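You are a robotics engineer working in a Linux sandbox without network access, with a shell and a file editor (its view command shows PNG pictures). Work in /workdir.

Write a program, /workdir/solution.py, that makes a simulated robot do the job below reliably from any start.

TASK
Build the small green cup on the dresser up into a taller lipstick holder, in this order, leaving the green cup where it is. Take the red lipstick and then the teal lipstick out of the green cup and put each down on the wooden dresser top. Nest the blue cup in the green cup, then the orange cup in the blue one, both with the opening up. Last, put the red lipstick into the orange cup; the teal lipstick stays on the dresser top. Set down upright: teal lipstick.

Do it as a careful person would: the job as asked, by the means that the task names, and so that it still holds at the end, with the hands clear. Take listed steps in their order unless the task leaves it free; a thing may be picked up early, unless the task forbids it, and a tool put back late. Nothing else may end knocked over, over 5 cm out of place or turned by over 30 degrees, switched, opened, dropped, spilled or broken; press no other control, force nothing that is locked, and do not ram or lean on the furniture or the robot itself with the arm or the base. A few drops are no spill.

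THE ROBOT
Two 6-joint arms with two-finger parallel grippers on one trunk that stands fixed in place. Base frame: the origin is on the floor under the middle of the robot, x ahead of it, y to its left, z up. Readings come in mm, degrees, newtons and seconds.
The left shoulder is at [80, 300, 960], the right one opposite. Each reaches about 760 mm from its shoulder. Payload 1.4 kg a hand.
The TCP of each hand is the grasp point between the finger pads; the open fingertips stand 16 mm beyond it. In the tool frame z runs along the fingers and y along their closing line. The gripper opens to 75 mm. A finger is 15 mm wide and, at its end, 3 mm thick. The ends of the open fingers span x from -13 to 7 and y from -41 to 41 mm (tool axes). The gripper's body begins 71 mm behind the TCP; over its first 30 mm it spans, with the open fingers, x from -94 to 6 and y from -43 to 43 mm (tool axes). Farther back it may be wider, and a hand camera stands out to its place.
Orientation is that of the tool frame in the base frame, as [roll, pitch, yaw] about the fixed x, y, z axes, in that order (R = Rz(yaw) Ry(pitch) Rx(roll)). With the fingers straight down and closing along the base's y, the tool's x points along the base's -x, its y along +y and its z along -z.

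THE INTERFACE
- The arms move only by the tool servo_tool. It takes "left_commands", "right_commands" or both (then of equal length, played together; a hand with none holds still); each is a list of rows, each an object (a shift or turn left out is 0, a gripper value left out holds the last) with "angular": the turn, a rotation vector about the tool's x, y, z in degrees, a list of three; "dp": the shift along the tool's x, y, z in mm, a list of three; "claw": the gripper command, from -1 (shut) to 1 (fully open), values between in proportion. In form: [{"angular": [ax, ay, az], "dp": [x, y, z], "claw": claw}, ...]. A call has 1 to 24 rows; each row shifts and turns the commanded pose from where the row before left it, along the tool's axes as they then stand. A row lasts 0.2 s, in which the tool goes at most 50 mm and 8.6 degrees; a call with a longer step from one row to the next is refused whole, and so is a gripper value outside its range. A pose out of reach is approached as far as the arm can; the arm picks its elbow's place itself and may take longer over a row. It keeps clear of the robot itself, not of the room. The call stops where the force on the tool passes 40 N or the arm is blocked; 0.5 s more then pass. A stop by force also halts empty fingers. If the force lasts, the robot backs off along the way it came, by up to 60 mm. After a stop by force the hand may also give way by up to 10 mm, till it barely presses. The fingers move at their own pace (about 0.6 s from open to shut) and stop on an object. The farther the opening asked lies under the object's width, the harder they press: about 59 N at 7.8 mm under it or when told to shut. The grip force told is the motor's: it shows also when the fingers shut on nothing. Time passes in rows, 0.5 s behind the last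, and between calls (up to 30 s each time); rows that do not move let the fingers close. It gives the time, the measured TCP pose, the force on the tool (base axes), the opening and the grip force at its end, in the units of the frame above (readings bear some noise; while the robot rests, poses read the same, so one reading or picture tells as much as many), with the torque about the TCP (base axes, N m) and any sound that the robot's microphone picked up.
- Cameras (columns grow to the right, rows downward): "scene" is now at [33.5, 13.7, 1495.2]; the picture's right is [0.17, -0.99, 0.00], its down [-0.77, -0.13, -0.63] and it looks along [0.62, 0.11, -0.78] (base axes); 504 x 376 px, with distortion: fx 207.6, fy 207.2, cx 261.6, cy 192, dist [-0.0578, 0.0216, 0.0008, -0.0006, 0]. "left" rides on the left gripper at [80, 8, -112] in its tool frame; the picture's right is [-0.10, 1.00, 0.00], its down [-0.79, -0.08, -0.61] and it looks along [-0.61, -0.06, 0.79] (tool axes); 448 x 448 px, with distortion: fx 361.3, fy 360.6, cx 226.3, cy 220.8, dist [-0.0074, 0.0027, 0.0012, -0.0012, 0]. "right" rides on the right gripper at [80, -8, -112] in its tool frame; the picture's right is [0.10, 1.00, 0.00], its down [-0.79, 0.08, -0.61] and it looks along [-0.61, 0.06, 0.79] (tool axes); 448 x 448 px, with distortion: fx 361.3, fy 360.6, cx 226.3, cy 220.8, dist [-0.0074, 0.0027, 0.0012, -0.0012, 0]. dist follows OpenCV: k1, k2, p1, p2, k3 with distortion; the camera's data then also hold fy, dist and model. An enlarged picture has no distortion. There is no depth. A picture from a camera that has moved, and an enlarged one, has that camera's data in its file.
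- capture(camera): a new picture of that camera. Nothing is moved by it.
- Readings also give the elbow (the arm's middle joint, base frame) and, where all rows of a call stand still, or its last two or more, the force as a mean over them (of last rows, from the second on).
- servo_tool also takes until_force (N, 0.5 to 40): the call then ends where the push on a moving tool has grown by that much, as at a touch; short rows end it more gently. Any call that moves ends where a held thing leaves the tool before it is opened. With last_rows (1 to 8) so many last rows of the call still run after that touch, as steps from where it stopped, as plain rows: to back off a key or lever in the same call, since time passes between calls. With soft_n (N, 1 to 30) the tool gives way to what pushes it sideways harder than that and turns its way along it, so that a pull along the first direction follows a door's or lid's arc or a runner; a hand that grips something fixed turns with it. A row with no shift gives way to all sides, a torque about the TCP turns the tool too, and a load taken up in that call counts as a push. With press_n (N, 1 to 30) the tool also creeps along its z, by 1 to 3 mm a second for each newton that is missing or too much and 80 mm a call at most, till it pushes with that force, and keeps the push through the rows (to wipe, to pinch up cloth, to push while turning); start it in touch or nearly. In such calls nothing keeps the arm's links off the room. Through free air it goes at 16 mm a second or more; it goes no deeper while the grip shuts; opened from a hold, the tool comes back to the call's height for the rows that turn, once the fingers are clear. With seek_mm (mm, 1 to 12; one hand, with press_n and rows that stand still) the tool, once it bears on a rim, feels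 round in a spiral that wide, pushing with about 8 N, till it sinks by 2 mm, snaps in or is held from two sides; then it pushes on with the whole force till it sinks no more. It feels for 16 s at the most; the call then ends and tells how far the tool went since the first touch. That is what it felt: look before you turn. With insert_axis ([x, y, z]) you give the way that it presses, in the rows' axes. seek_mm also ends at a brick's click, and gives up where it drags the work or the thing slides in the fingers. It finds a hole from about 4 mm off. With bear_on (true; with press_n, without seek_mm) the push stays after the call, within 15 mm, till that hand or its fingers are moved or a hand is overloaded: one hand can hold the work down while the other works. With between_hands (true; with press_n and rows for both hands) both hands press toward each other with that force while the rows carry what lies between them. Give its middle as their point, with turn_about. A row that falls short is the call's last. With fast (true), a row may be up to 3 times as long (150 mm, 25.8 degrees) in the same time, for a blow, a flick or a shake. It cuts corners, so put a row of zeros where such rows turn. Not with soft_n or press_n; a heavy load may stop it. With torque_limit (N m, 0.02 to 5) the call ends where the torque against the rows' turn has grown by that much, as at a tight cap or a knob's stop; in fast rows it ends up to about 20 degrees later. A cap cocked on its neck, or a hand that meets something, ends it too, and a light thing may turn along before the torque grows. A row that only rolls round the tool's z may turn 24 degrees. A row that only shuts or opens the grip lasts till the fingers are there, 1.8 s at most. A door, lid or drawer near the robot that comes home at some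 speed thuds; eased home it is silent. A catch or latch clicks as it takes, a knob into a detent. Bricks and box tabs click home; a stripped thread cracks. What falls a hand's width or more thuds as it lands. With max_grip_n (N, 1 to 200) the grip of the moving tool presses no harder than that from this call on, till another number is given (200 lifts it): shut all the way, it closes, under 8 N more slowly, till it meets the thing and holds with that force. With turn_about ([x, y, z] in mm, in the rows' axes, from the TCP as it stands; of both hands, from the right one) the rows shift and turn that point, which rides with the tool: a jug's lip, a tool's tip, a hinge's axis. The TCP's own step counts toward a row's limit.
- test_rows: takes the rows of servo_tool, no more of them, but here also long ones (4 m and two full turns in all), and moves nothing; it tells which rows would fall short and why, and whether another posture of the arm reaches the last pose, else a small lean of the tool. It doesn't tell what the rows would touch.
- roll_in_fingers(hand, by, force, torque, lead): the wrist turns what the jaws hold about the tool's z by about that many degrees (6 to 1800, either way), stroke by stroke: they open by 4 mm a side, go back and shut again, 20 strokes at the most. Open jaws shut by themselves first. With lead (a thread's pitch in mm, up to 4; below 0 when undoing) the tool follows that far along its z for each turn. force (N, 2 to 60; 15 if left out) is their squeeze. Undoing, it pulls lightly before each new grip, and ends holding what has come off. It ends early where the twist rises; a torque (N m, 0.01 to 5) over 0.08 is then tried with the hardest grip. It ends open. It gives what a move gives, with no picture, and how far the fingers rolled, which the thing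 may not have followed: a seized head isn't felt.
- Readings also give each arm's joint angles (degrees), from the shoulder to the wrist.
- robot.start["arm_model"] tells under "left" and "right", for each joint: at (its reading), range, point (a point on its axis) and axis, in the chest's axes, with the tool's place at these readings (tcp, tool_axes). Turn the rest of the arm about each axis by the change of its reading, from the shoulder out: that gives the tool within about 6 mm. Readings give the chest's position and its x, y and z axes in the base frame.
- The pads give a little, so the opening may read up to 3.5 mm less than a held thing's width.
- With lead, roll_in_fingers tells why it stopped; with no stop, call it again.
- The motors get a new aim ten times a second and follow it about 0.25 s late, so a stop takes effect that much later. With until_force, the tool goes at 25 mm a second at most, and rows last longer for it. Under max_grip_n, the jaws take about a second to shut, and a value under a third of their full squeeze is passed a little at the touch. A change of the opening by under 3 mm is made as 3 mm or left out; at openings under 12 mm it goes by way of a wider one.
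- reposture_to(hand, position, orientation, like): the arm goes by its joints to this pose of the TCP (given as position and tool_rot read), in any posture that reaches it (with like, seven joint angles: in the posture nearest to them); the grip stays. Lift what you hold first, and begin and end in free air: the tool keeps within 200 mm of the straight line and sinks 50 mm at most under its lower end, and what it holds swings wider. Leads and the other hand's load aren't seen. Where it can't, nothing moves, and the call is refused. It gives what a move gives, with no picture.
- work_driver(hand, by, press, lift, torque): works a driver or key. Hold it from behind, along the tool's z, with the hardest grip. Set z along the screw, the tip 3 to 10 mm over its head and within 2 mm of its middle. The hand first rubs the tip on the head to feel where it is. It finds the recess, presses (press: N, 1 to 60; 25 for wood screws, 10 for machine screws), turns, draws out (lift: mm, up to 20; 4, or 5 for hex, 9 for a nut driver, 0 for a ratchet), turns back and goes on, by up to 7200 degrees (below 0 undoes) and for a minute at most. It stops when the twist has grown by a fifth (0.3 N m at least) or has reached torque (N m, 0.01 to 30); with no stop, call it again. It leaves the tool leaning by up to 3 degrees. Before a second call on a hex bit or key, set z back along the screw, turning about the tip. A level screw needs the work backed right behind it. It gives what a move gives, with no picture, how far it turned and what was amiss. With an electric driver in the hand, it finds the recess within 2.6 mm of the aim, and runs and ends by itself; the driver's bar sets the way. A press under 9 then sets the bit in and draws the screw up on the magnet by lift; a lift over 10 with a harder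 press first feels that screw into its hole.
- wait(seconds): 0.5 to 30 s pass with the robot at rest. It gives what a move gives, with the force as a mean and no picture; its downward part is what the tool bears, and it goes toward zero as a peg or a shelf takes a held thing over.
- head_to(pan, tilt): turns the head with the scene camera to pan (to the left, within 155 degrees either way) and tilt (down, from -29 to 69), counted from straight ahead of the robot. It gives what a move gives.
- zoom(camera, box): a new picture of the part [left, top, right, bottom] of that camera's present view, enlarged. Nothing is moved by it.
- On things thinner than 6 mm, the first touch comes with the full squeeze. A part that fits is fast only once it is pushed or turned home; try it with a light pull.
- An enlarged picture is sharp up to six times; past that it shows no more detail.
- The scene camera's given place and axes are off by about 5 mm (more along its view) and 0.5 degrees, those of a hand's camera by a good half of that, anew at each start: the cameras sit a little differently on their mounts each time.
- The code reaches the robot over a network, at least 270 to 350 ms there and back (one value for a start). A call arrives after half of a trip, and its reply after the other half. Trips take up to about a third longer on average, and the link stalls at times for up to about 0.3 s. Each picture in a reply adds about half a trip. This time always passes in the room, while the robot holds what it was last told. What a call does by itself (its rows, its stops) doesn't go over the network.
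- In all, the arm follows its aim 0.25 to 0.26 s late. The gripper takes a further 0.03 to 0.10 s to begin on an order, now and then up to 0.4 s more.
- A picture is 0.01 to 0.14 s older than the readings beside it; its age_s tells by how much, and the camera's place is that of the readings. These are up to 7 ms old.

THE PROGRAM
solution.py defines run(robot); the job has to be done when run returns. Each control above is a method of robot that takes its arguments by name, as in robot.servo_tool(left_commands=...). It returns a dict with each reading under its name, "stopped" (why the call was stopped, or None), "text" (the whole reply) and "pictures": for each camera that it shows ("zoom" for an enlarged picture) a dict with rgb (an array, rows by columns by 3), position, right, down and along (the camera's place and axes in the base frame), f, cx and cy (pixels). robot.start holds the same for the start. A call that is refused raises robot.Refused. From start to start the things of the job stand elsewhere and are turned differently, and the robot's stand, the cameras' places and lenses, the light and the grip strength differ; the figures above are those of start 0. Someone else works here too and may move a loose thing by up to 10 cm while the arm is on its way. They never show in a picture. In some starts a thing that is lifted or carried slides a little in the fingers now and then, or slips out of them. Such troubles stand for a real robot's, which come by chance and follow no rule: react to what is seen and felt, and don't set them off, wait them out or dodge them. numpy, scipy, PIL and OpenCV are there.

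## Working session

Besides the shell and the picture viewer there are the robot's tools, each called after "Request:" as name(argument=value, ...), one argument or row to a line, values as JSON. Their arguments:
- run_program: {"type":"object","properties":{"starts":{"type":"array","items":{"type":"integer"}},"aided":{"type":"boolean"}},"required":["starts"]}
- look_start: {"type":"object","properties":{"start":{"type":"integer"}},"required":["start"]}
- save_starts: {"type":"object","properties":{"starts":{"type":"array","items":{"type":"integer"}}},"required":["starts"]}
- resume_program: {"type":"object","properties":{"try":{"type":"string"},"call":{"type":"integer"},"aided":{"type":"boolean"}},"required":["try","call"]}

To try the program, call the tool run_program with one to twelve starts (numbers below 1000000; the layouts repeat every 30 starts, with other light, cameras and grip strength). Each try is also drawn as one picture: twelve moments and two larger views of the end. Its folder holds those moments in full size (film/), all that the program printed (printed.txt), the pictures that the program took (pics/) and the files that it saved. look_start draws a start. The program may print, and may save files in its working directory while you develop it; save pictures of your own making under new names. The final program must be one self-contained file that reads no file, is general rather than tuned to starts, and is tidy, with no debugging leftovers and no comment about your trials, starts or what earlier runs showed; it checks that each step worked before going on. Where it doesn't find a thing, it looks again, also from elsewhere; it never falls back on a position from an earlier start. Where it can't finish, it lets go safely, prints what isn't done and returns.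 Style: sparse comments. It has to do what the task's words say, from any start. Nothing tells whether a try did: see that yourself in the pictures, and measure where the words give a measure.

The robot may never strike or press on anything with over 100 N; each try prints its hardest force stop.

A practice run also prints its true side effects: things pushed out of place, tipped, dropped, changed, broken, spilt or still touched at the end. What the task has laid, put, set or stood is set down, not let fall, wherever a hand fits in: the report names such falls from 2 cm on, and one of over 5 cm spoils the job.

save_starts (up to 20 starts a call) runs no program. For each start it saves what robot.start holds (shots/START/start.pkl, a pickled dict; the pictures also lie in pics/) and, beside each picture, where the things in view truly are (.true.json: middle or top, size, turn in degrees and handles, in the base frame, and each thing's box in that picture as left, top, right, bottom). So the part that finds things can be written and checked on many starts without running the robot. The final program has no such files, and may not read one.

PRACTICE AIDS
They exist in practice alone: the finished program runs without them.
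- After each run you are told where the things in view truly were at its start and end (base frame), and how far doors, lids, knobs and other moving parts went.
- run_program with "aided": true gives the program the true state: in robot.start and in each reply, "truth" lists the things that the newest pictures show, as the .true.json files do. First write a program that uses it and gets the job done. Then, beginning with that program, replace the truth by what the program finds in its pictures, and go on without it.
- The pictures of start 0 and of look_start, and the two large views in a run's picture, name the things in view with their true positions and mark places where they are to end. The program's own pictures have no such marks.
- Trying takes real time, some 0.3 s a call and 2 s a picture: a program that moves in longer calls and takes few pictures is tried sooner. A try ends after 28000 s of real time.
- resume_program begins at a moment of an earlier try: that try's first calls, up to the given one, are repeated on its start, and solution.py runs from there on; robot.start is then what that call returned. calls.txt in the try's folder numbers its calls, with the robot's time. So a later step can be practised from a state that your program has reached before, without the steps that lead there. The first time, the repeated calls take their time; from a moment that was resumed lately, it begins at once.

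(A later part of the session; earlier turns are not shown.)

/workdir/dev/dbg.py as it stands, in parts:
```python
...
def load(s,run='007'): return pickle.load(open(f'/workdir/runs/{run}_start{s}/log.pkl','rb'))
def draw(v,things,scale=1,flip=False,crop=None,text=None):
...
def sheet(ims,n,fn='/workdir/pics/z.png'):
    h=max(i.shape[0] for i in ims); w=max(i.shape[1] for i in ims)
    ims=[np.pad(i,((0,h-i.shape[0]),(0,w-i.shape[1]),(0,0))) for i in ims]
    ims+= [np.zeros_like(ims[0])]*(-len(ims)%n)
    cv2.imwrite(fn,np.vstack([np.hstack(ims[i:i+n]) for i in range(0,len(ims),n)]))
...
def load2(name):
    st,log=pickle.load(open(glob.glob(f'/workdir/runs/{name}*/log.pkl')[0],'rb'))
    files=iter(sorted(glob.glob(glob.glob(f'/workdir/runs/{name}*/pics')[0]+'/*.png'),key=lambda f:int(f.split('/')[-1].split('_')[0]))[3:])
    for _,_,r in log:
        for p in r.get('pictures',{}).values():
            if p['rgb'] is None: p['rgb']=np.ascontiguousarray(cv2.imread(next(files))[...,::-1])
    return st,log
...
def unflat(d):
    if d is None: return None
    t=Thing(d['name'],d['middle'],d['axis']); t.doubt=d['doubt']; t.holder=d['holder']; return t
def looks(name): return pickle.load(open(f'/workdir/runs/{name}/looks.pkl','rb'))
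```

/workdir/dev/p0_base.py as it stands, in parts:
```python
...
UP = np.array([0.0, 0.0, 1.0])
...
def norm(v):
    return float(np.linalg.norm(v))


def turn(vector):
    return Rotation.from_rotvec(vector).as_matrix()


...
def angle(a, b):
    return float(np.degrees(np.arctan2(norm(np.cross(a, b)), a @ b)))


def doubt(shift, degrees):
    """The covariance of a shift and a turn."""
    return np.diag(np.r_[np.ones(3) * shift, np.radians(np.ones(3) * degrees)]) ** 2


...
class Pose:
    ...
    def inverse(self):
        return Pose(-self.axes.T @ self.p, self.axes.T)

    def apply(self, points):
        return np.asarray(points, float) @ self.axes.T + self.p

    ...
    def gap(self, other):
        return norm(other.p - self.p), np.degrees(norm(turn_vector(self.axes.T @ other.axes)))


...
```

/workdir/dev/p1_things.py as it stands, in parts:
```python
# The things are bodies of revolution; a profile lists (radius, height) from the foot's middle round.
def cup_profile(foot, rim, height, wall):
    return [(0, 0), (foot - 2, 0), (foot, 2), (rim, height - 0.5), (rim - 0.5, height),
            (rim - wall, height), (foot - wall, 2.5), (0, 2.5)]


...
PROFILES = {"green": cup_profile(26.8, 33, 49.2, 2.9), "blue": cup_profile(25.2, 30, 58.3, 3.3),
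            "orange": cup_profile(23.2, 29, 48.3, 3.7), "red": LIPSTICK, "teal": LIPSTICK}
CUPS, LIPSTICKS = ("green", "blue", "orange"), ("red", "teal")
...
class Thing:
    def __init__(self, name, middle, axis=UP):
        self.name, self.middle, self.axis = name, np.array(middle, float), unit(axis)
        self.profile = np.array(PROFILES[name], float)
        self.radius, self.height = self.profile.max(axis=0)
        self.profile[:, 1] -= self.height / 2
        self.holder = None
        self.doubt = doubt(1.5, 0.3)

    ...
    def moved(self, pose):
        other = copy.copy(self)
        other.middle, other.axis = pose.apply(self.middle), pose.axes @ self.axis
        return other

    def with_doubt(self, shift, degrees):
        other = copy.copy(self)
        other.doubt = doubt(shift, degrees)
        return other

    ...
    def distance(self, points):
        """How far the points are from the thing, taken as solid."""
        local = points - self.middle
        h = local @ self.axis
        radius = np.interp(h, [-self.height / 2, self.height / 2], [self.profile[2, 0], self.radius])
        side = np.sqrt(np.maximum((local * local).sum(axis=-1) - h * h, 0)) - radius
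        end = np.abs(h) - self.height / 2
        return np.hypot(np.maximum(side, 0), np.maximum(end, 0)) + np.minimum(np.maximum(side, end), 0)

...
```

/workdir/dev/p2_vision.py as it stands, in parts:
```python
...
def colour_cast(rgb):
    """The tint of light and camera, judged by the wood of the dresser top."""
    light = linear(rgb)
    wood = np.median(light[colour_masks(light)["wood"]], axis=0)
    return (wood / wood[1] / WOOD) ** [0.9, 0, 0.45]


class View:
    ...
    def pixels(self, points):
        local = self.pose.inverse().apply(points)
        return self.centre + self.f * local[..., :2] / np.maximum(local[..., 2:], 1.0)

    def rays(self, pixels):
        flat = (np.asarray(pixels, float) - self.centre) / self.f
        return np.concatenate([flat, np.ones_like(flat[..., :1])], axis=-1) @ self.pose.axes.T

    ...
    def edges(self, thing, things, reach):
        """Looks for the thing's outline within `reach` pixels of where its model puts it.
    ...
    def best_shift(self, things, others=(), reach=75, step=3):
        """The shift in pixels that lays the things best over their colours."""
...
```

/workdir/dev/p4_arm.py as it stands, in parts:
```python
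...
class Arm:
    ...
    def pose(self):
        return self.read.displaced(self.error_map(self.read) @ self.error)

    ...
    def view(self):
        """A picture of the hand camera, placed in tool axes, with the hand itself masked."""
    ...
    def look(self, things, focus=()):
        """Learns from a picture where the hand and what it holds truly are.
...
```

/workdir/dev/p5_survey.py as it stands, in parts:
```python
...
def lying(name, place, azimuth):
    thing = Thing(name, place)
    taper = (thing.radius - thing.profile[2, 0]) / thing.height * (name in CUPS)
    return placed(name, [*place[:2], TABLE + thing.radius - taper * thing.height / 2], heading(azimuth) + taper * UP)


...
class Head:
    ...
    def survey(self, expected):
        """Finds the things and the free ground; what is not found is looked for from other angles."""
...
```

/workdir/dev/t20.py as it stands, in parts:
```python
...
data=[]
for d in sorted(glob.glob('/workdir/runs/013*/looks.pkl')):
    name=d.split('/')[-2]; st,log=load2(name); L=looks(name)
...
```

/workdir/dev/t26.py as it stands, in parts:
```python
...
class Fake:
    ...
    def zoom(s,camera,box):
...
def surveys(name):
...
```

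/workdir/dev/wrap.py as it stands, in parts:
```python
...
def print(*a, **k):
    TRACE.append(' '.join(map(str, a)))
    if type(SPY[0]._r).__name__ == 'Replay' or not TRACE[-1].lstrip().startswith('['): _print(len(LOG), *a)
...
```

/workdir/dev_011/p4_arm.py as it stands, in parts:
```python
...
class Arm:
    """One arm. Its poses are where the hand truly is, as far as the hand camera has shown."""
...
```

```bash
cd /workdir/dev; cat > t28.py <<'E'
from dbg import *
class One:
    def __init__(s,st): s.start=st
    def capture(s,camera): return s.reply
def rebuild(st,rec,log,arms={}):
    key=(id(st),rec['side'])
    if key not in arms: arms[key]=Arm(One(st),rec['side'],np.sqrt(colour_cast(st['pictures']['scene']['rgb'])))
    a=arms[key]; b=rec['before']; a.robot.reply=log[rec['n']][2]
    a.error,a.error_doubt,a.last_look,a.opening,a.held=b['error'].copy(),b['error_doubt'].copy(),Pose(*b['last_look']),b['opening'],unflat(b['held'])
    a.mount=Pose(*b['mount']) if b['mount'] else None
    th=[unflat(t) for t in b['things']]
    return a,th,[t for n in rec['focus'] for t in th if t.name==n]
if __name__=='__main__':
  keep=[]
  for d in sorted(glob.glob('/workdir/runs/'+sys.argv[1]+'*/looks.pkl'))[int(sys.argv[2])::2]:
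    name=d.split('/')[-2]; st,log=load2(name); keep.append(st)
    if name[-4:]=='3013': continue
    for rec in looks(name):
        if rec['kind']!='look': continue
        a,th,focus=rebuild(st,rec,log); a.last=None
        try: r=a.look(th,focus)
        except Setback as e: r='setback'
        P=Pose(*rec['after']['pose']); dh=0
        if a.held: h=unflat(rec['after']['held']); dh=max(norm(h.middle-a.held.middle),angle(h.axis,a.held.axis))
        sc=float(a.last[0]@a.last[2]/a.last[2].sum()) if a.last else 1
        print(name[-4:],rec['n']+1,rec['result'],r,f'{P.gap(a.pose)[0]:.1f} {P.gap(a.pose)[1]:.1f} {dh:.1f} {sc:.2f}',f'{max(a.last_held[:2]):.2f}' if a.held else 1,rec['focus'],a.held and a.held.name,flush=True)
E
cat > lk.sh <<'E'
export OMP_NUM_THREADS=1 OPENBLAS_NUM_THREADS=1; (python3 t28.py "$1" 0 > /tmp/a0 2>&1 &  python3 t28.py "$1" 1 > /tmp/a1 2>&1; wait); cat /tmp/a0 /tmp/a1 | awk '$3!=$4||$5>1.5||$6>1||$7>1.5||$8<0.66||$9<0.55'; cat /tmp/a0 /tmp/a1 | wc -l
E
bash lk.sh 013
```

```text
3000 104 True True 0.0 0.0 1.6 0.91 0.80 ['blue', 'green'] orange
3008 90 True True 7.5 0.7 0.0 0.71 1 ['orange'] None
3008 94 False True 0.2 0.1 0.0 0.70 1 ['orange'] None
3010 141 True True 0.0 0.0 7.9 0.72 0.89 [] red
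3012 74 True True 0.0 0.0 1.6 0.84 0.81 [] blue
3012 108 False False 0.0 0.0 0.0 0.24 0.89 [] orange
3014 125 True True 0.0 0.0 7.0 0.89 0.63 [] orange
3014 133 True True 0.0 0.0 3.2 0.94 0.70 ['blue', 'green'] orange
3014 145 True True 0.0 0.0 10.3 0.93 0.62 [] orange
3014 147 setback True 3.3 0.8 4.1 0.75 0.80 [] orange
3014 150 True True 0.0 0.0 3.7 0.86 0.78 [] orange
3002 17 None None 0.0 0.0 4.0 1.00 0.72 [] red
3002 105 None None 0.0 0.0 1.7 1.00 0.65 [] orange
3002 108 setback True 2.1 0.7 0.2 0.89 0.69 ['blue', 'green'] orange
3002 130 False True 1.9 0.4 0.0 0.76 1 ['orange'] None
3011 36 True True 0.6 1.4 0.0 0.95 1 ['teal', 'green'] None
3011 38 True True 0.4 1.2 0.0 0.93 1 ['teal', 'green'] None
3016 11 True True 3.7 2.7 0.0 0.88 1 ['red', 'green', 'teal'] None
3016 13 True True 1.6 2.3 0.0 0.91 1 ['red', 'green', 'teal'] None
3016 81 True True 0.2 0.0 2.9 0.89 0.77 ['green'] blue
3016 123 True True 0.0 0.0 1.7 0.88 0.69 ['blue', 'green'] orange
3016 164 True True 0.1 0.0 0.0 0.62 0.95 [] red
3026 111 True True 0.0 0.0 2.5 0.92 0.82 ['blue', 'green'] orange
394
```

```bash
cd /workdir/dev; sed -n 96,118p ../runs/013_start3014/trace.txt | cut -c1-230; cat > t29.py <<'E'
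from t28 import *
ims=[]; keep=[]
for arg in sys.argv[1:]:
    name,ns=arg.split(':'); st,log=load2(name); keep.append(st)
    for rec in looks(name):
        if rec['kind']!='look' or str(rec['n']+1) not in ns.split(','): continue
        a,th,focus=rebuild(st,rec,log); fit0=View.fit; k=[0]
        def fit(v,things,others=(),*aa,**kk):
            r=fit0(v,things,others,*aa,**kk)
            if k[0]<2:
                k[0]+=1; t=things[0]; ims.append(draw(v,[t],1.5,flip=True,crop=(300,330),text=f"{name[-4:]}:{rec['n']+1} {r[0][0]:.2f} p{np.degrees(np.arctan2(t.axis[0],-t.axis[2])):.1f} {t.middle.round(1)}"))
            return r
        View.fit=fit
        try: a.look(th,focus)
        except Setback: pass
        View.fit=fit0
sheet(ims,6)
E
python3 t29.py 013_start3014:125,129,133,138,145,147 013_start3010:141 013_start3002:17 013_start3016:81
```

```text
[125]   look True [552.5, -63.2, 902.9] az -38 tilt 69 err [10.7, 9.5, -16.3] sc [0.88] chi 0 n [83.0] held [11.1, -0.1, 17.0] lean 1.3 [0.39, 0.58, 2.83, 3.87]
[125] took orange left [555.2, -63.3, 879.8] az -37 tilt 70 opening 57.0
[126]     move 1 miss [-1.9, -1.2, 1.3] 0.2
[127]   look True [635.8, 122.1, 984.7] az -23 tilt 67 err [8.4, 6.4, -15.1] sc [0.87, 0.88] chi 1 n [57.0, 131.0] held [10.9, -0.2, 17.2] lean 0.1 [0.59, 0.58, 0.55, 0.17]
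[128]     move 2 miss [0.5, 1.2, 2.6] 0.2
[129]     move 1 miss [-0.4, 1.1, 0.7] 0.3
[130]   look True [683.5, 39.5, 974.1] az -22 tilt 67 err [9.8, 8.4, -14.1] sc [0.94] chi 1 n [117.0] held [10.9, -0.2, 17.3] lean 0.2 [0.58, 0.58, 1.02, 0.52]
[131]     move 1 miss [1.8, 1.3, 2.7] 0.3
[132]     move 1 miss [0.7, -0.2, 0.8] 0.2
[133]   look True [682.3, 36.4, 972.6] az -23 tilt 67 err [9.7, 8.4, -14.5] sc [0.96] chi 0 n [120.0] held [10.1, 0.0, 14.2] lean 0.8 [0.55, 0.78, 0.83, 3.15]
[134]     move 1 miss [-1.3, 0.1, -2.9] 0.4
[135]     move 1 miss [-0.4, -0.2, -0.7] 0.2
[136]   look True [683.3, 35.3, 969.7] az -23 tilt 68 err [9.8, 8.4, -14.7] sc [0.91] chi 0 n [122.0] held [10.0, 0.1, 14.3] lean 0.1 [0.68, 0.68, 0.14, 0.14]
[137]     move 1 miss [-0.4, -0.5, 4.5] 0.7
[138]   look True [683.3, 35.6, 957.3] az -23 tilt 69 err [10.0, 8.8, -14.2] sc [0.91] chi 0 n [44.0] held [9.8, 0.1, 14.4] lean 0.6 [0.55, 0.6, 1.46, 0.87]
[141]     lower of 11.6: [0.0, -0.4, 0.6] middle [695.8, 29.9, 943.8]
  [141] let_go setback: the orange one has met something on its way down 
Looking again: the orange one has met something on its way down.
[142]     move 1 miss [-0.0, -0.3, -0.5] 0.2
[144]     move 3 miss [0.3, 2.4, -2.3] 0.7
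[145]   look True [608.5, 112.0, 905.5] az -7 tilt 68 err [8.1, 7.6, -13.9] sc [0.93] chi 0 n [115.0] held [10.3, 0.3, 13.5] lean 8.0 [0.34, 0.81, 7.46, 0.69]
[146]     move 1 miss [-0.8, -0.1, -1.1] 0.7
  [147] look setback: the orange one is not seen in the hand (array([0.9281424]), np.float64(0.24487693714398903), array([115.000001]))
```

View /workdir/pics/z.png

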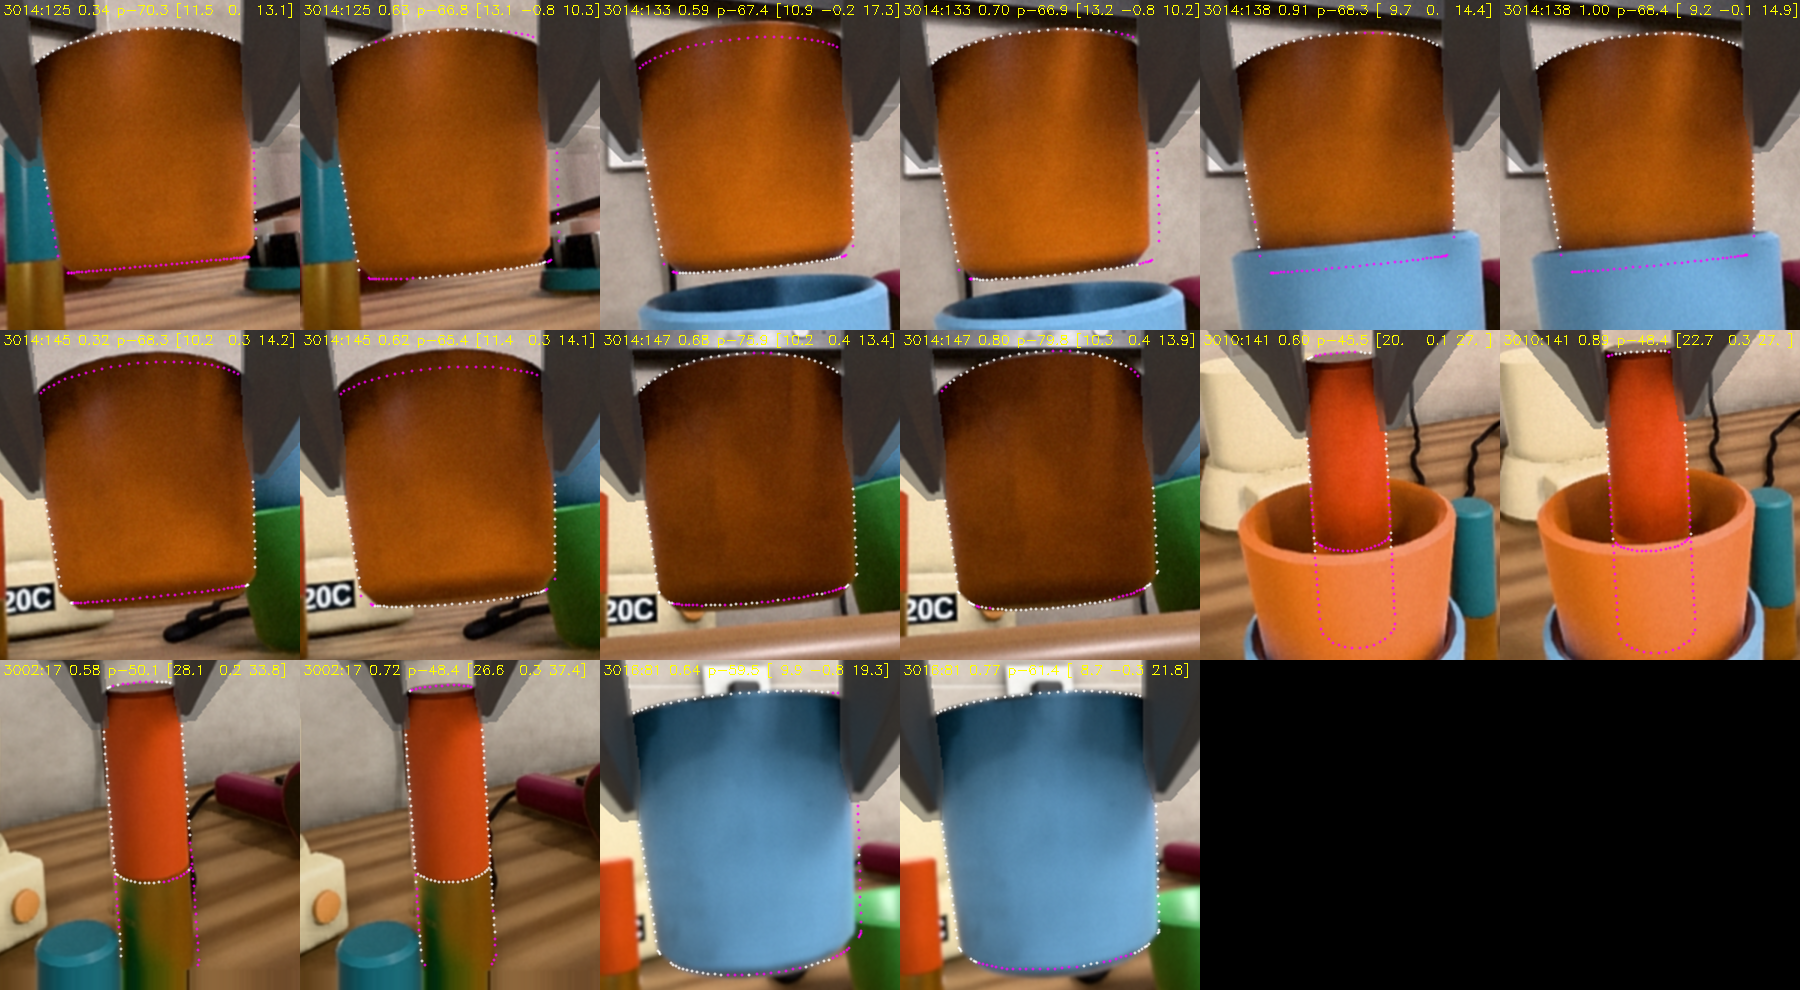

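```bash
cd /workdir/dev; python3 - <<'E'
from t26 import *
ims=[]
for s in (0,1,2,3):
    T=json.load(open(f'/workdir/shots/{s}/pics/000_scene.true.json'))['things']
    print([(t['name'],t['size'],t['yaw']) for t in T if 'cup' in t['name']])
for name in ('012_start7','012_start1','013_start3012','013_start3016','013_start3010','013_start3023'):
    st,S=surveys(name); i,wide,zs=S[2]
    R=Fake(wide,zs); h=Head(R,colour_cast(st['pictures']['scene']['rgb'])); th,_=h.survey({})
    for n in('orange','blue','green'):
        v=h.zoom(th[n].middle,84); c=v.pixels(th[n].middle)
        im=cv2.resize(cv2.getRectSubPix(v.rgb[...,::-1].copy(),(170,170),tuple(c)),(300,300),interpolation=cv2.INTER_CUBIC)
        ims.append(im)
sheet(ims[0::3]+ims[1::3]+ims[2::3],6)
E
grep -h "took" ../runs/01[23]*/trace.txt | awk '{print $3,$NF}' | sort | awk '{a[$1]=a[$1]" "$2} END{for(k in a)print k,a[k]}'
```

```text
[('dosing cup', [60.0, 57.0, 60.0], -137.0), ('stacking cup', [66.0, 63.0, 51.0], -119.0), ('stacking cup', [58.0, 55.0, 51.0], -26.0)]
[('dosing cup', [60.0, 57.0, 60.0], 109.0), ('stacking cup', [66.0, 63.0, 51.0], 3.0), ('stacking cup', [58.0, 55.0, 51.0], 159.0)]
[('dosing cup', [60.0, 57.0, 60.0], -172.0), ('stacking cup', [66.0, 63.0, 51.0], -169.0), ('stacking cup', [58.0, 55.0, 51.0], -50.0)]
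[('dosing cup', [60.0, 57.0, 60.0], 112.0), ('stacking cup', [66.0, 63.0, 51.0], 24.0), ('stacking cup', [58.0, 55.0, 51.0], -41.0)]
orange  54.3 54.3 54.5 54.6 54.7 54.7 54.7 54.8 55.4 56.0 56.6 56.7 56.7 56.9 57.0 57.0 57.1 57.1 57.1 57.1 57.1 57.2
red  19.8 19.8 19.8 19.9 19.9 19.9 20.0 20.0 20.0 20.0 20.0 20.0 20.1 20.1 20.1 20.1 20.1 20.1 20.1 20.1 20.1 20.1 20.1 20.1 20.2 20.2 20.2 20.2 20.2 20.2 20.2 20.2 20.2 20.4 20.4 20.4 20.4 20.4 20.4 20.5 20.5 20.6
teal  19.8 19.9 20.0 20.0 20.1 20.1 20.1 20.2 20.2 20.2 20.2 20.3 20.3 20.3 20.4 20.4 20.4 20.4 20.4 20.5 20.5 20.5
blue  56.4 56.4 56.6 56.6 57.0 57.4 57.4 58.1 58.1 58.5 58.5 58.7 59.0 59.0 59.0 59.0 59.0 59.2 59.2 59.2 59.2
```

View /workdir/pics/z.png

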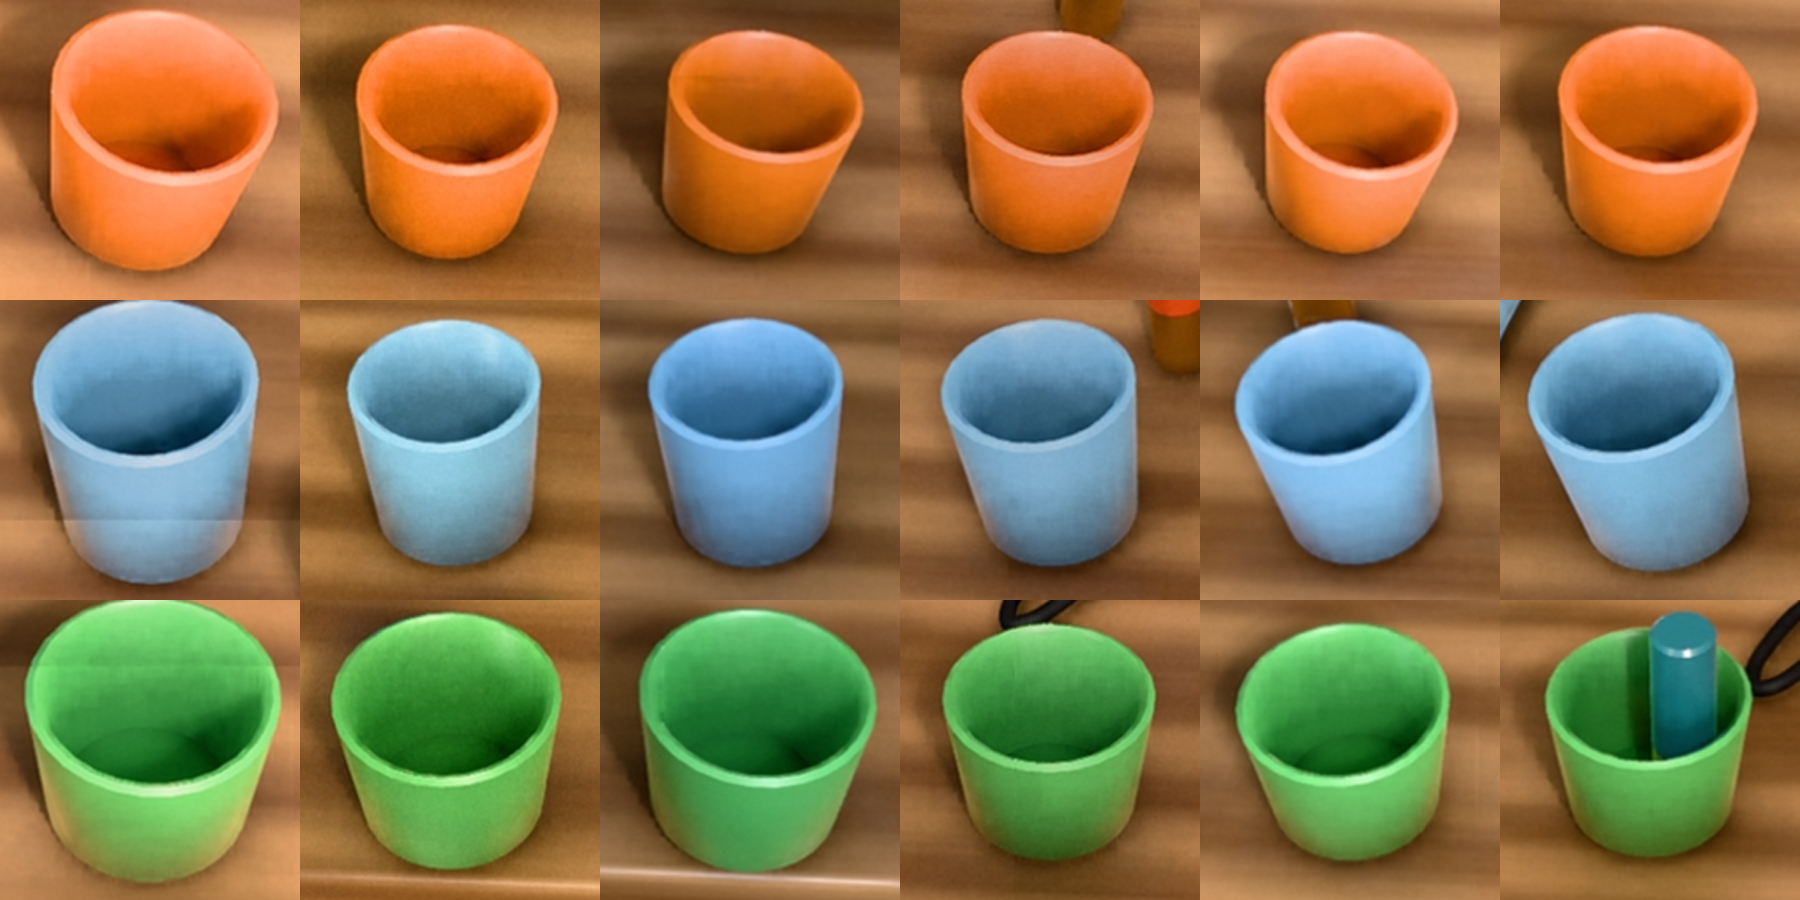

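```bash
cd /workdir/dev; cat > t30.py <<'E'
from t28 import *
ims=[]; keep=[]
for arg in sys.argv[1:]:
    name,ns=arg.split(':'); st,log=load2(name); keep.append(st)
    for rec in looks(name):
        if rec['kind']!='look' or str(rec['n']+1) not in ns.split(','): continue
        a,th,focus=rebuild(st,rec,log); v=a.view(); others=[t.moved(a.pose.inverse()) for t in th]; res=[]
        for p in (-20,-10,0,10,20):
            t=a.held.with_doubt([6,1,6],[2,8,2]); t=t.moved(Pose(np.zeros(3),turn([0,np.radians(p),0])))
            px,depth=v.pixels(t.middle),v.pose.inverse().apply(t.middle)[2]
            t.middle=t.middle+(v.rays(px+v.best_shift([t],others,reach=40,step=2))-v.rays(px))*depth*[1,0,1]
            (sh,n),=v.fit([t],others,reaches=(16,12,9,7,5,4,3,3)); res.append((sh,t,np.sqrt(np.diag(v.covariance)[:6])))
        pit=lambda t:np.degrees(np.arctan2(t.axis[0],-t.axis[2]))
        print(name[-4:],rec['n']+1,f'prior {pit(a.held):.0f} {a.held.middle.round(1)} upright {pit(Thing("red",[0,0,0],a.pose.axes.T@UP)):.0f}|',' | '.join(f'{s:.2f} p{pit(t):.0f} {t.middle[[0,2]].round(1)}' for s,t,c in res))
        s,t,c=max(res,key=lambda r:r[0]); print('    sd',c[:3].round(1),np.degrees(c[3:]).round(1))
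        ims.append(draw(v,[t],1.5,flip=True,crop=(300,330),text=f"{name[-4:]}:{rec['n']+1} {s:.2f} p{pit(t):.1f} {t.middle.round(1)}"))
sheet(ims,6)
E
python3 t30.py 013_start3014:125,127,130,133,136,138,145,147 013_start3010:141 013_start3002:17 013_start3016:81,123
```

```text
3014 125 prior -70 [11.7  0.  13. ] upright -69| 0.53 p-59 [10.1 12.1] | 0.55 p-62 [10.8 12.2] | 0.63 p-67 [13.1 10.3] | 0.68 p-76 [10.9 15.6] | 0.64 p-77 [10.7 16. ]
    sd [0.4 0.2 0.6] [1.9 0.8 0.8]
3014 127 prior -67 [11.1 -0.1 17. ] upright -68| 0.60 p-58 [ 9.7 12.6] | 0.58 p-61 [10.  13.7] | 0.70 p-66 [12.9 10.6] | 0.71 p-77 [10.6 16.1] | 0.72 p-78 [10.  16.9]
    sd [0.4 0.1 0.5] [2.  0.8 0.7]
3014 130 prior -67 [10.9 -0.2 17.2] upright -67| 0.60 p-60 [10.  13.2] | 0.59 p-62 [10.1 14.7] | 0.69 p-67 [13.1 10.2] | 0.71 p-78 [10.3 16.2] | 0.76 p-78 [ 9.9 16.8]
    sd [0.3 0.1 0.5] [2.  0.8 0.7]
3014 133 prior -67 [10.9 -0.2 17.3] upright -68| 0.57 p-60 [10.  13.2] | 0.60 p-61 [10.2 13.5] | 0.70 p-67 [13.2 10.2] | 0.73 p-78 [10.2 16.4] | 0.74 p-78 [10.  16.6]
    sd [0.3 0.1 0.5] [2.  0.7 0.7]
3014 136 prior -68 [10.1  0.  14.2] upright -68| 0.54 p-60 [ 9.9 13.1] | 0.55 p-61 [10.1 13.1] | 0.70 p-67 [13.2 10.3] | 0.75 p-77 [10.4 16.1] | 0.77 p-78 [10.2 16.5]
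    sd [0.3 0.1 0.5] [2.  0.8 0.7]
3014 138 prior -68 [10.   0.1 14.3] upright -69| 0.72 p-57 [ 7.7 10.8] | 0.94 p-68 [ 9.1 14.8] | 1.00 p-68 [ 9.2 14.9] | 1.00 p-70 [ 9.3 15. ] | 0.52 p-82 [10.9 16.4]
    sd [0.5 0.2 0.5] [1.9 1.2 1.1]
3014 145 prior -68 [ 9.8  0.1 14.4] upright -68| 0.66 p-63 [10.7 13.7] | 0.66 p-64 [11.1 14.1] | 0.62 p-65 [11.4 14.1] | 0.81 p-79 [10.5 14.2] | 0.81 p-80 [10.4 14.3]
    sd [0.3 0.1 0.4] [2.  0.7 0.7]
3014 147 prior -76 [10.3  0.3 13.5] upright -75| 0.66 p-64 [10.9 14.1] | 0.62 p-65 [11.2 14.2] | 0.80 p-80 [10.3 13.9] | 0.80 p-80 [10.3 14. ] | 0.82 p-81 [10.2 14.1]
    sd [0.3 0.1 0.4] [2.  0.8 0.7]
3010 141 prior -45 [20.   0.1 27.1] upright -46| 0.54 p-25 [20.5 38.1] | 0.84 p-40 [21.4 29.5] | 0.89 p-48 [22.7 27. ] | 0.67 p-56 [30.2 30.8] | 0.61 p-66 [33.7 28.5]
    sd [0.8 0.1 1.3] [1.6 5.5 1.4]
3002 17 prior -50 [28.8  0.  33.5] upright -55| 0.73 p-36 [25.  42.3] | 0.74 p-44 [26.  38.9] | 0.72 p-48 [26.6 37.4] | 0.72 p-58 [27.6 36.7] | 0.36 p-69 [33.6 18.4]
    sd [0.3 0.1 1.1] [1.4 3.2 1.5]
3016 81 prior -59 [ 9.7 -0.4 19.5] upright -59| 0.46 p-40 [ 8.6 19.9] | 0.53 p-44 [ 9.1 17.4] | 0.77 p-61 [ 8.7 21.8] | 0.67 p-60 [10.5 18.8] | 0.49 p-67 [12.  20.6]
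    sd [0.2 0.1 0.5] [1.8 1.  1. ]
3016 123 prior -65 [14.8  0.5 16.6] upright -66| 0.51 p-41 [12.4 17.7] | 0.60 p-65 [14.3 17.3] | 0.69 p-66 [14. 18.] | 0.54 p-66 [15.4 16.4] | 0.41 p-96 [14.9 15.1]
    sd [0.2 0.1 0.5] [1.8 0.9 0.9]
```

View /workdir/pics/z.png

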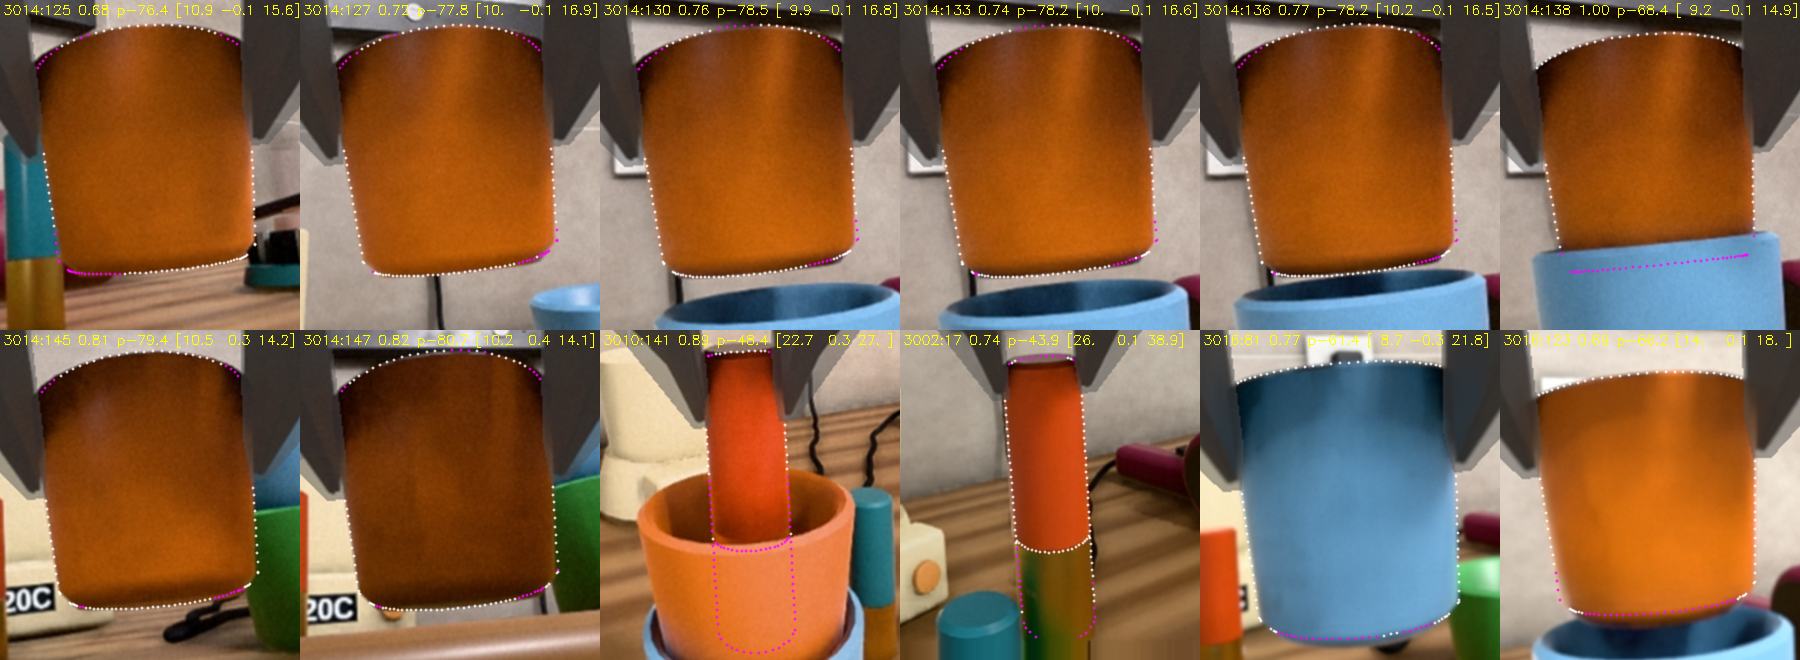

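```bash
cd /workdir/dev; python3 - <<'E'
from t28 import *
ims=[]; keep=[]
T=json.load(open(f'/workdir/shots/0/pics/000_scene.true.json'))['things']; print([(t['name'],t['centre']) for t in T if 'cup' in t['name']])
for name,who in (('013_start3014','orange'),('013_start3016','orange'),('013_start3002','orange'),('013_start3014','blue'),('013_start3002','blue'),('013_start3023','blue')):
    st,log=load2(name); keep.append(st)
    rec=[r for r in looks(name) if r['kind']=='look' and r['before']['held'] and r['before']['held']['name']==who][1]
    a,th,focus=rebuild(st,rec,log); v=a.view(); v.hidden[:]=0
    v.rgb=(255*(v.rgb/255)**0.7).astype(np.uint8)
    ims.append(draw(v,[a.held],2.6,flip=True,crop=(560,600),text=f"{name[-4:]}:{rec['n']+1}"))
sheet(ims,3)
E
```

```text
[('dosing cup', [667.0, 269.0, 870.0]), ('stacking cup', [649.0, 127.0, 865.0]), ('stacking cup', [586.0, -38.0, 865.0])]
```

View /workdir/pics/z.png

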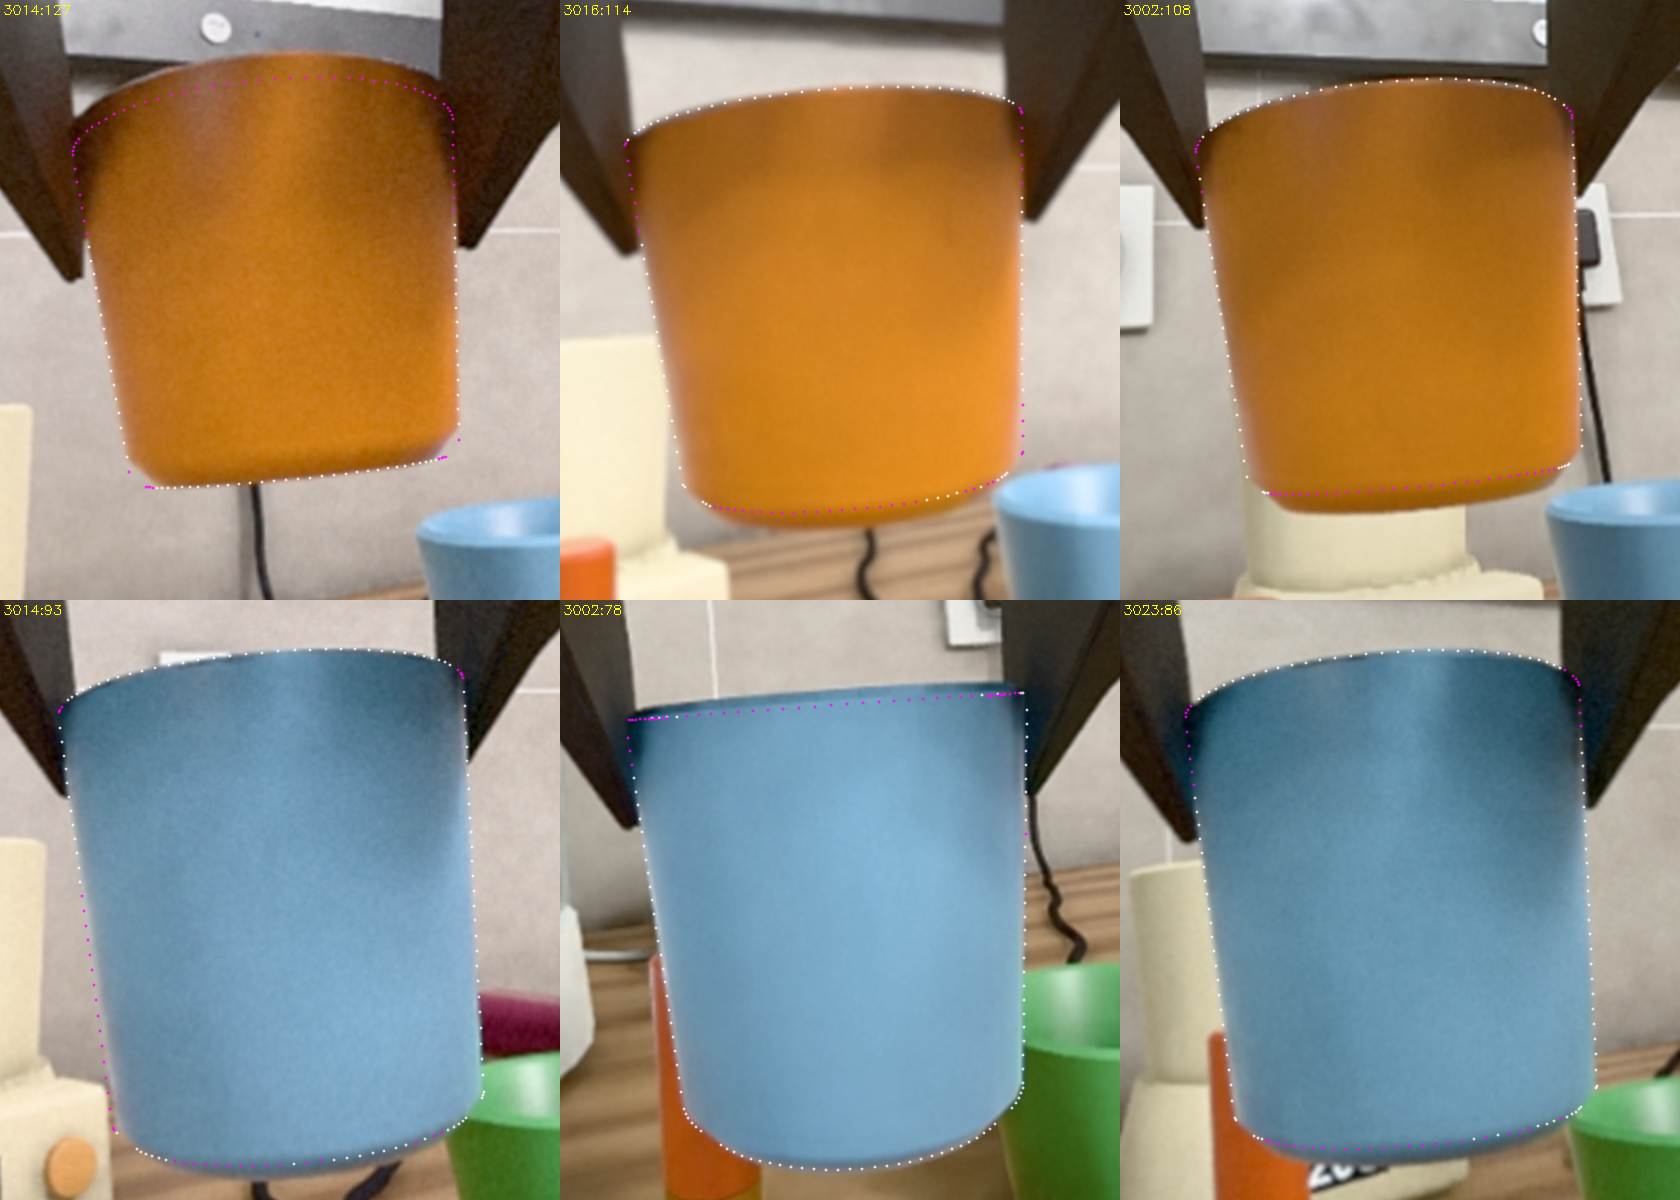

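```bash
cd /workdir/dev; python3 - <<'E'
s=open('p1_things.py').read()
s=s.replace('''def cup_profile(foot, rim, height, wall):
    return [(0, 0), (foot - 2, 0), (foot, 2), (rim, height - 0.5), (rim - 0.5, height),
            (rim - wall, height), (foot - wall, 2.5), (0, 2.5)]
''','''def cup_profile(foot, rim, height, wall, bevel=2):
    return [(0, 0), (foot - bevel, 0), (foot - 0.35 * bevel, 0.35 * bevel), (foot, bevel), (rim, height - 0.5),
            (rim - 0.5, height), (rim - wall, height), (foot - wall, 4), (0, 4)]
''')
s=s.replace('''        self.profile[:, 1] -= self.height / 2
''','''        self.foot_radius = self.profile[:4, 0].max()
        self.profile[:, 1] -= self.height / 2
''').replace('self.profile[2, 0]','self.foot_radius')
open('p1_things.py','w').write(s)
s=open('p5_survey.py').read()
s=s.replace('(thing.radius - thing.profile[2, 0]) / thing.height * (name in CUPS)','(thing.radius - thing.foot_radius) / thing.height')
open('p5_survey.py','w').write(s)
E
grep -n "profile\[2" p*.py; cat > t31.py <<'E'
from t28 import *
from scipy.optimize import minimize
who=sys.argv[1]; data=[]; keep=[]
for d in sorted(glob.glob('/workdir/runs/013*/looks.pkl')):
    name=d.split('/')[-2]; st,log=load2(name); keep.append(st)
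    if name[-4:] in('3013','3009'): continue
    if who=='green': recs=[r for r in looks(name) if r['kind']=='look' and r['result'] is True and 'green' in r['focus'] and (r['before']['held'] or {}).get('name')=='blue'][:1]+[r for r in looks(name) if r['kind']=='look' and r['result'] is True and r['focus'][:1]==['teal']][:1]
    else: recs=[r for r in looks(name) if r['kind']=='look' and r['before']['held'] and r['before']['held']['name']==who][1:3]
    for rec in recs:
        rec=dict(rec,before=rec['after']); a,th,focus=rebuild(st,rec,log); v=a.view(); others=[t.moved(a.pose.inverse()) for t in th]
        if who=='green': t=next(o for o in others if o.name==who); others=[o for o in others if o is not t]+([a.held] if a.held else [])
        else: t=a.held
        data.append((v,v.pose,t,others))
def cost(x,show=False):
    PROFILES[who]=cup_profile(x[0],rim,x[1],wall,x[2]); tot=[]; sh=[]; dp=[]
    for v,P,t0,others in data:
        v.pose=P; t=Thing(who,t0.middle,t0.axis); t.middle=t0.top-t.axis*t.height/2; t.doubt=doubt([4,4,4],[3,3,3])
        (s,n),=v.fit([t],others,reaches=(9,6,4,3,3)); p,nn,f,w=v.edges(t,[t]+others,4); r=((f-v.pixels(p))*nn).sum(1)
        tot.append(np.mean(np.where(w>0,r*r/(r*r+1),1))); sh.append(s); dp.append(np.r_[t.top-t0.top,np.degrees(np.cross(t0.axis,t.axis))])
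    if show: print(np.round(x,2),round(np.mean(tot),3),np.round(sh,2),np.mean(dp,0).round(1),np.std(dp,0).round(1))
    return np.mean(tot)
rim,wall,x0={'orange':(29,3.7,[23.2,50.6,4.5]),'blue':(30,3.3,[25.2,60,4]),'green':(33,2.9,[26.8,50.6,4])}[who]
cost([x0[0],{'orange':48.3,'blue':58.3,'green':49.2}[who],2],True)
r=minimize(cost,x0,method='Nelder-Mead',options=dict(initial_simplex=np.vstack([x0,x0+np.diag([.4,.6,1])]),maxfev=50)); cost(r.x,True)
E
export OMP_NUM_THREADS=1 OPENBLAS_NUM_THREADS=1; (python3 t31.py orange > /tmp/a0 2>&1 &  python3 t31.py blue > /tmp/a1 2>&1; python3 t31.py green >/tmp/a2 2>&1; wait); cat /tmp/a0 /tmp/a1 /tmp/a2
```

```text
[23.2 48.3  2. ] 0.354 [0.8  0.82 0.65 0.74 0.61 0.72 0.86 0.84 0.77 0.81 0.94 0.91 0.59 0.61
 0.66 0.69 0.63 0.64 0.67 0.75] [-0.4 -0.1  0.5 -0.1  0.1  0.2] [0.5 0.3 1.1 0.3 0.8 0.5]
[23.24 51.42  6.15] 0.151 [0.99 0.96 0.99 0.92 0.99 1.   0.88 0.83 0.93 0.87 0.98 0.97 0.98 0.98
 0.97 0.96 0.99 0.98 0.96 0.98] [-0.9 -0.1  0.6 -0.1  0.5  0.2] [0.7 0.2 1.4 0.3 1.1 0.5]
[25.2 58.3  2. ] 0.253 [0.84 0.87 0.77 0.83 0.83 0.8  1.   0.92 0.97 0.98 0.69 0.76 0.75 0.75
 0.75 0.75 0.77 0.78 0.81 0.89] [-0.5  0.   0.6  0.   0.1 -0. ] [0.4 0.3 0.8 0.1 0.5 0.1]
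[25.17 61.25  5.94] 0.15 [0.94 0.9  0.96 0.99 0.94 0.95 1.   0.92 0.97 0.97 0.91 0.88 0.97 0.89
 0.95 0.95 0.96 0.95 0.97 0.98] [-0.6 -0.   0.7  0.1 -0.1 -0.1] [0.6 0.2 1.1 0.1 0.6 0.1]
[26.8 49.2  2. ] 0.139 [0.91 0.97 0.91 0.99 0.96 0.99 1.   0.99 1.   0.95 0.92 0.94 0.9  0.98
 0.9  0.94 0.82 0.99 0.89 0.96] [-0.  -0.1 -0.1 -0.1  0.   0.1] [0.2 0.2 0.4 0.1 0.2 0.2]
[27.3  50.49  4.35] 0.132 [0.91 0.98 0.92 0.97 0.96 0.99 1.   0.99 1.   0.95 0.92 0.96 0.9  0.98
 0.89 0.97 0.83 0.99 0.88 0.96] [-0.3 -0.2  0.7 -0.1 -0.1  0.1] [0.1 0.2 0.3 0.1 0.1 0.2]
```

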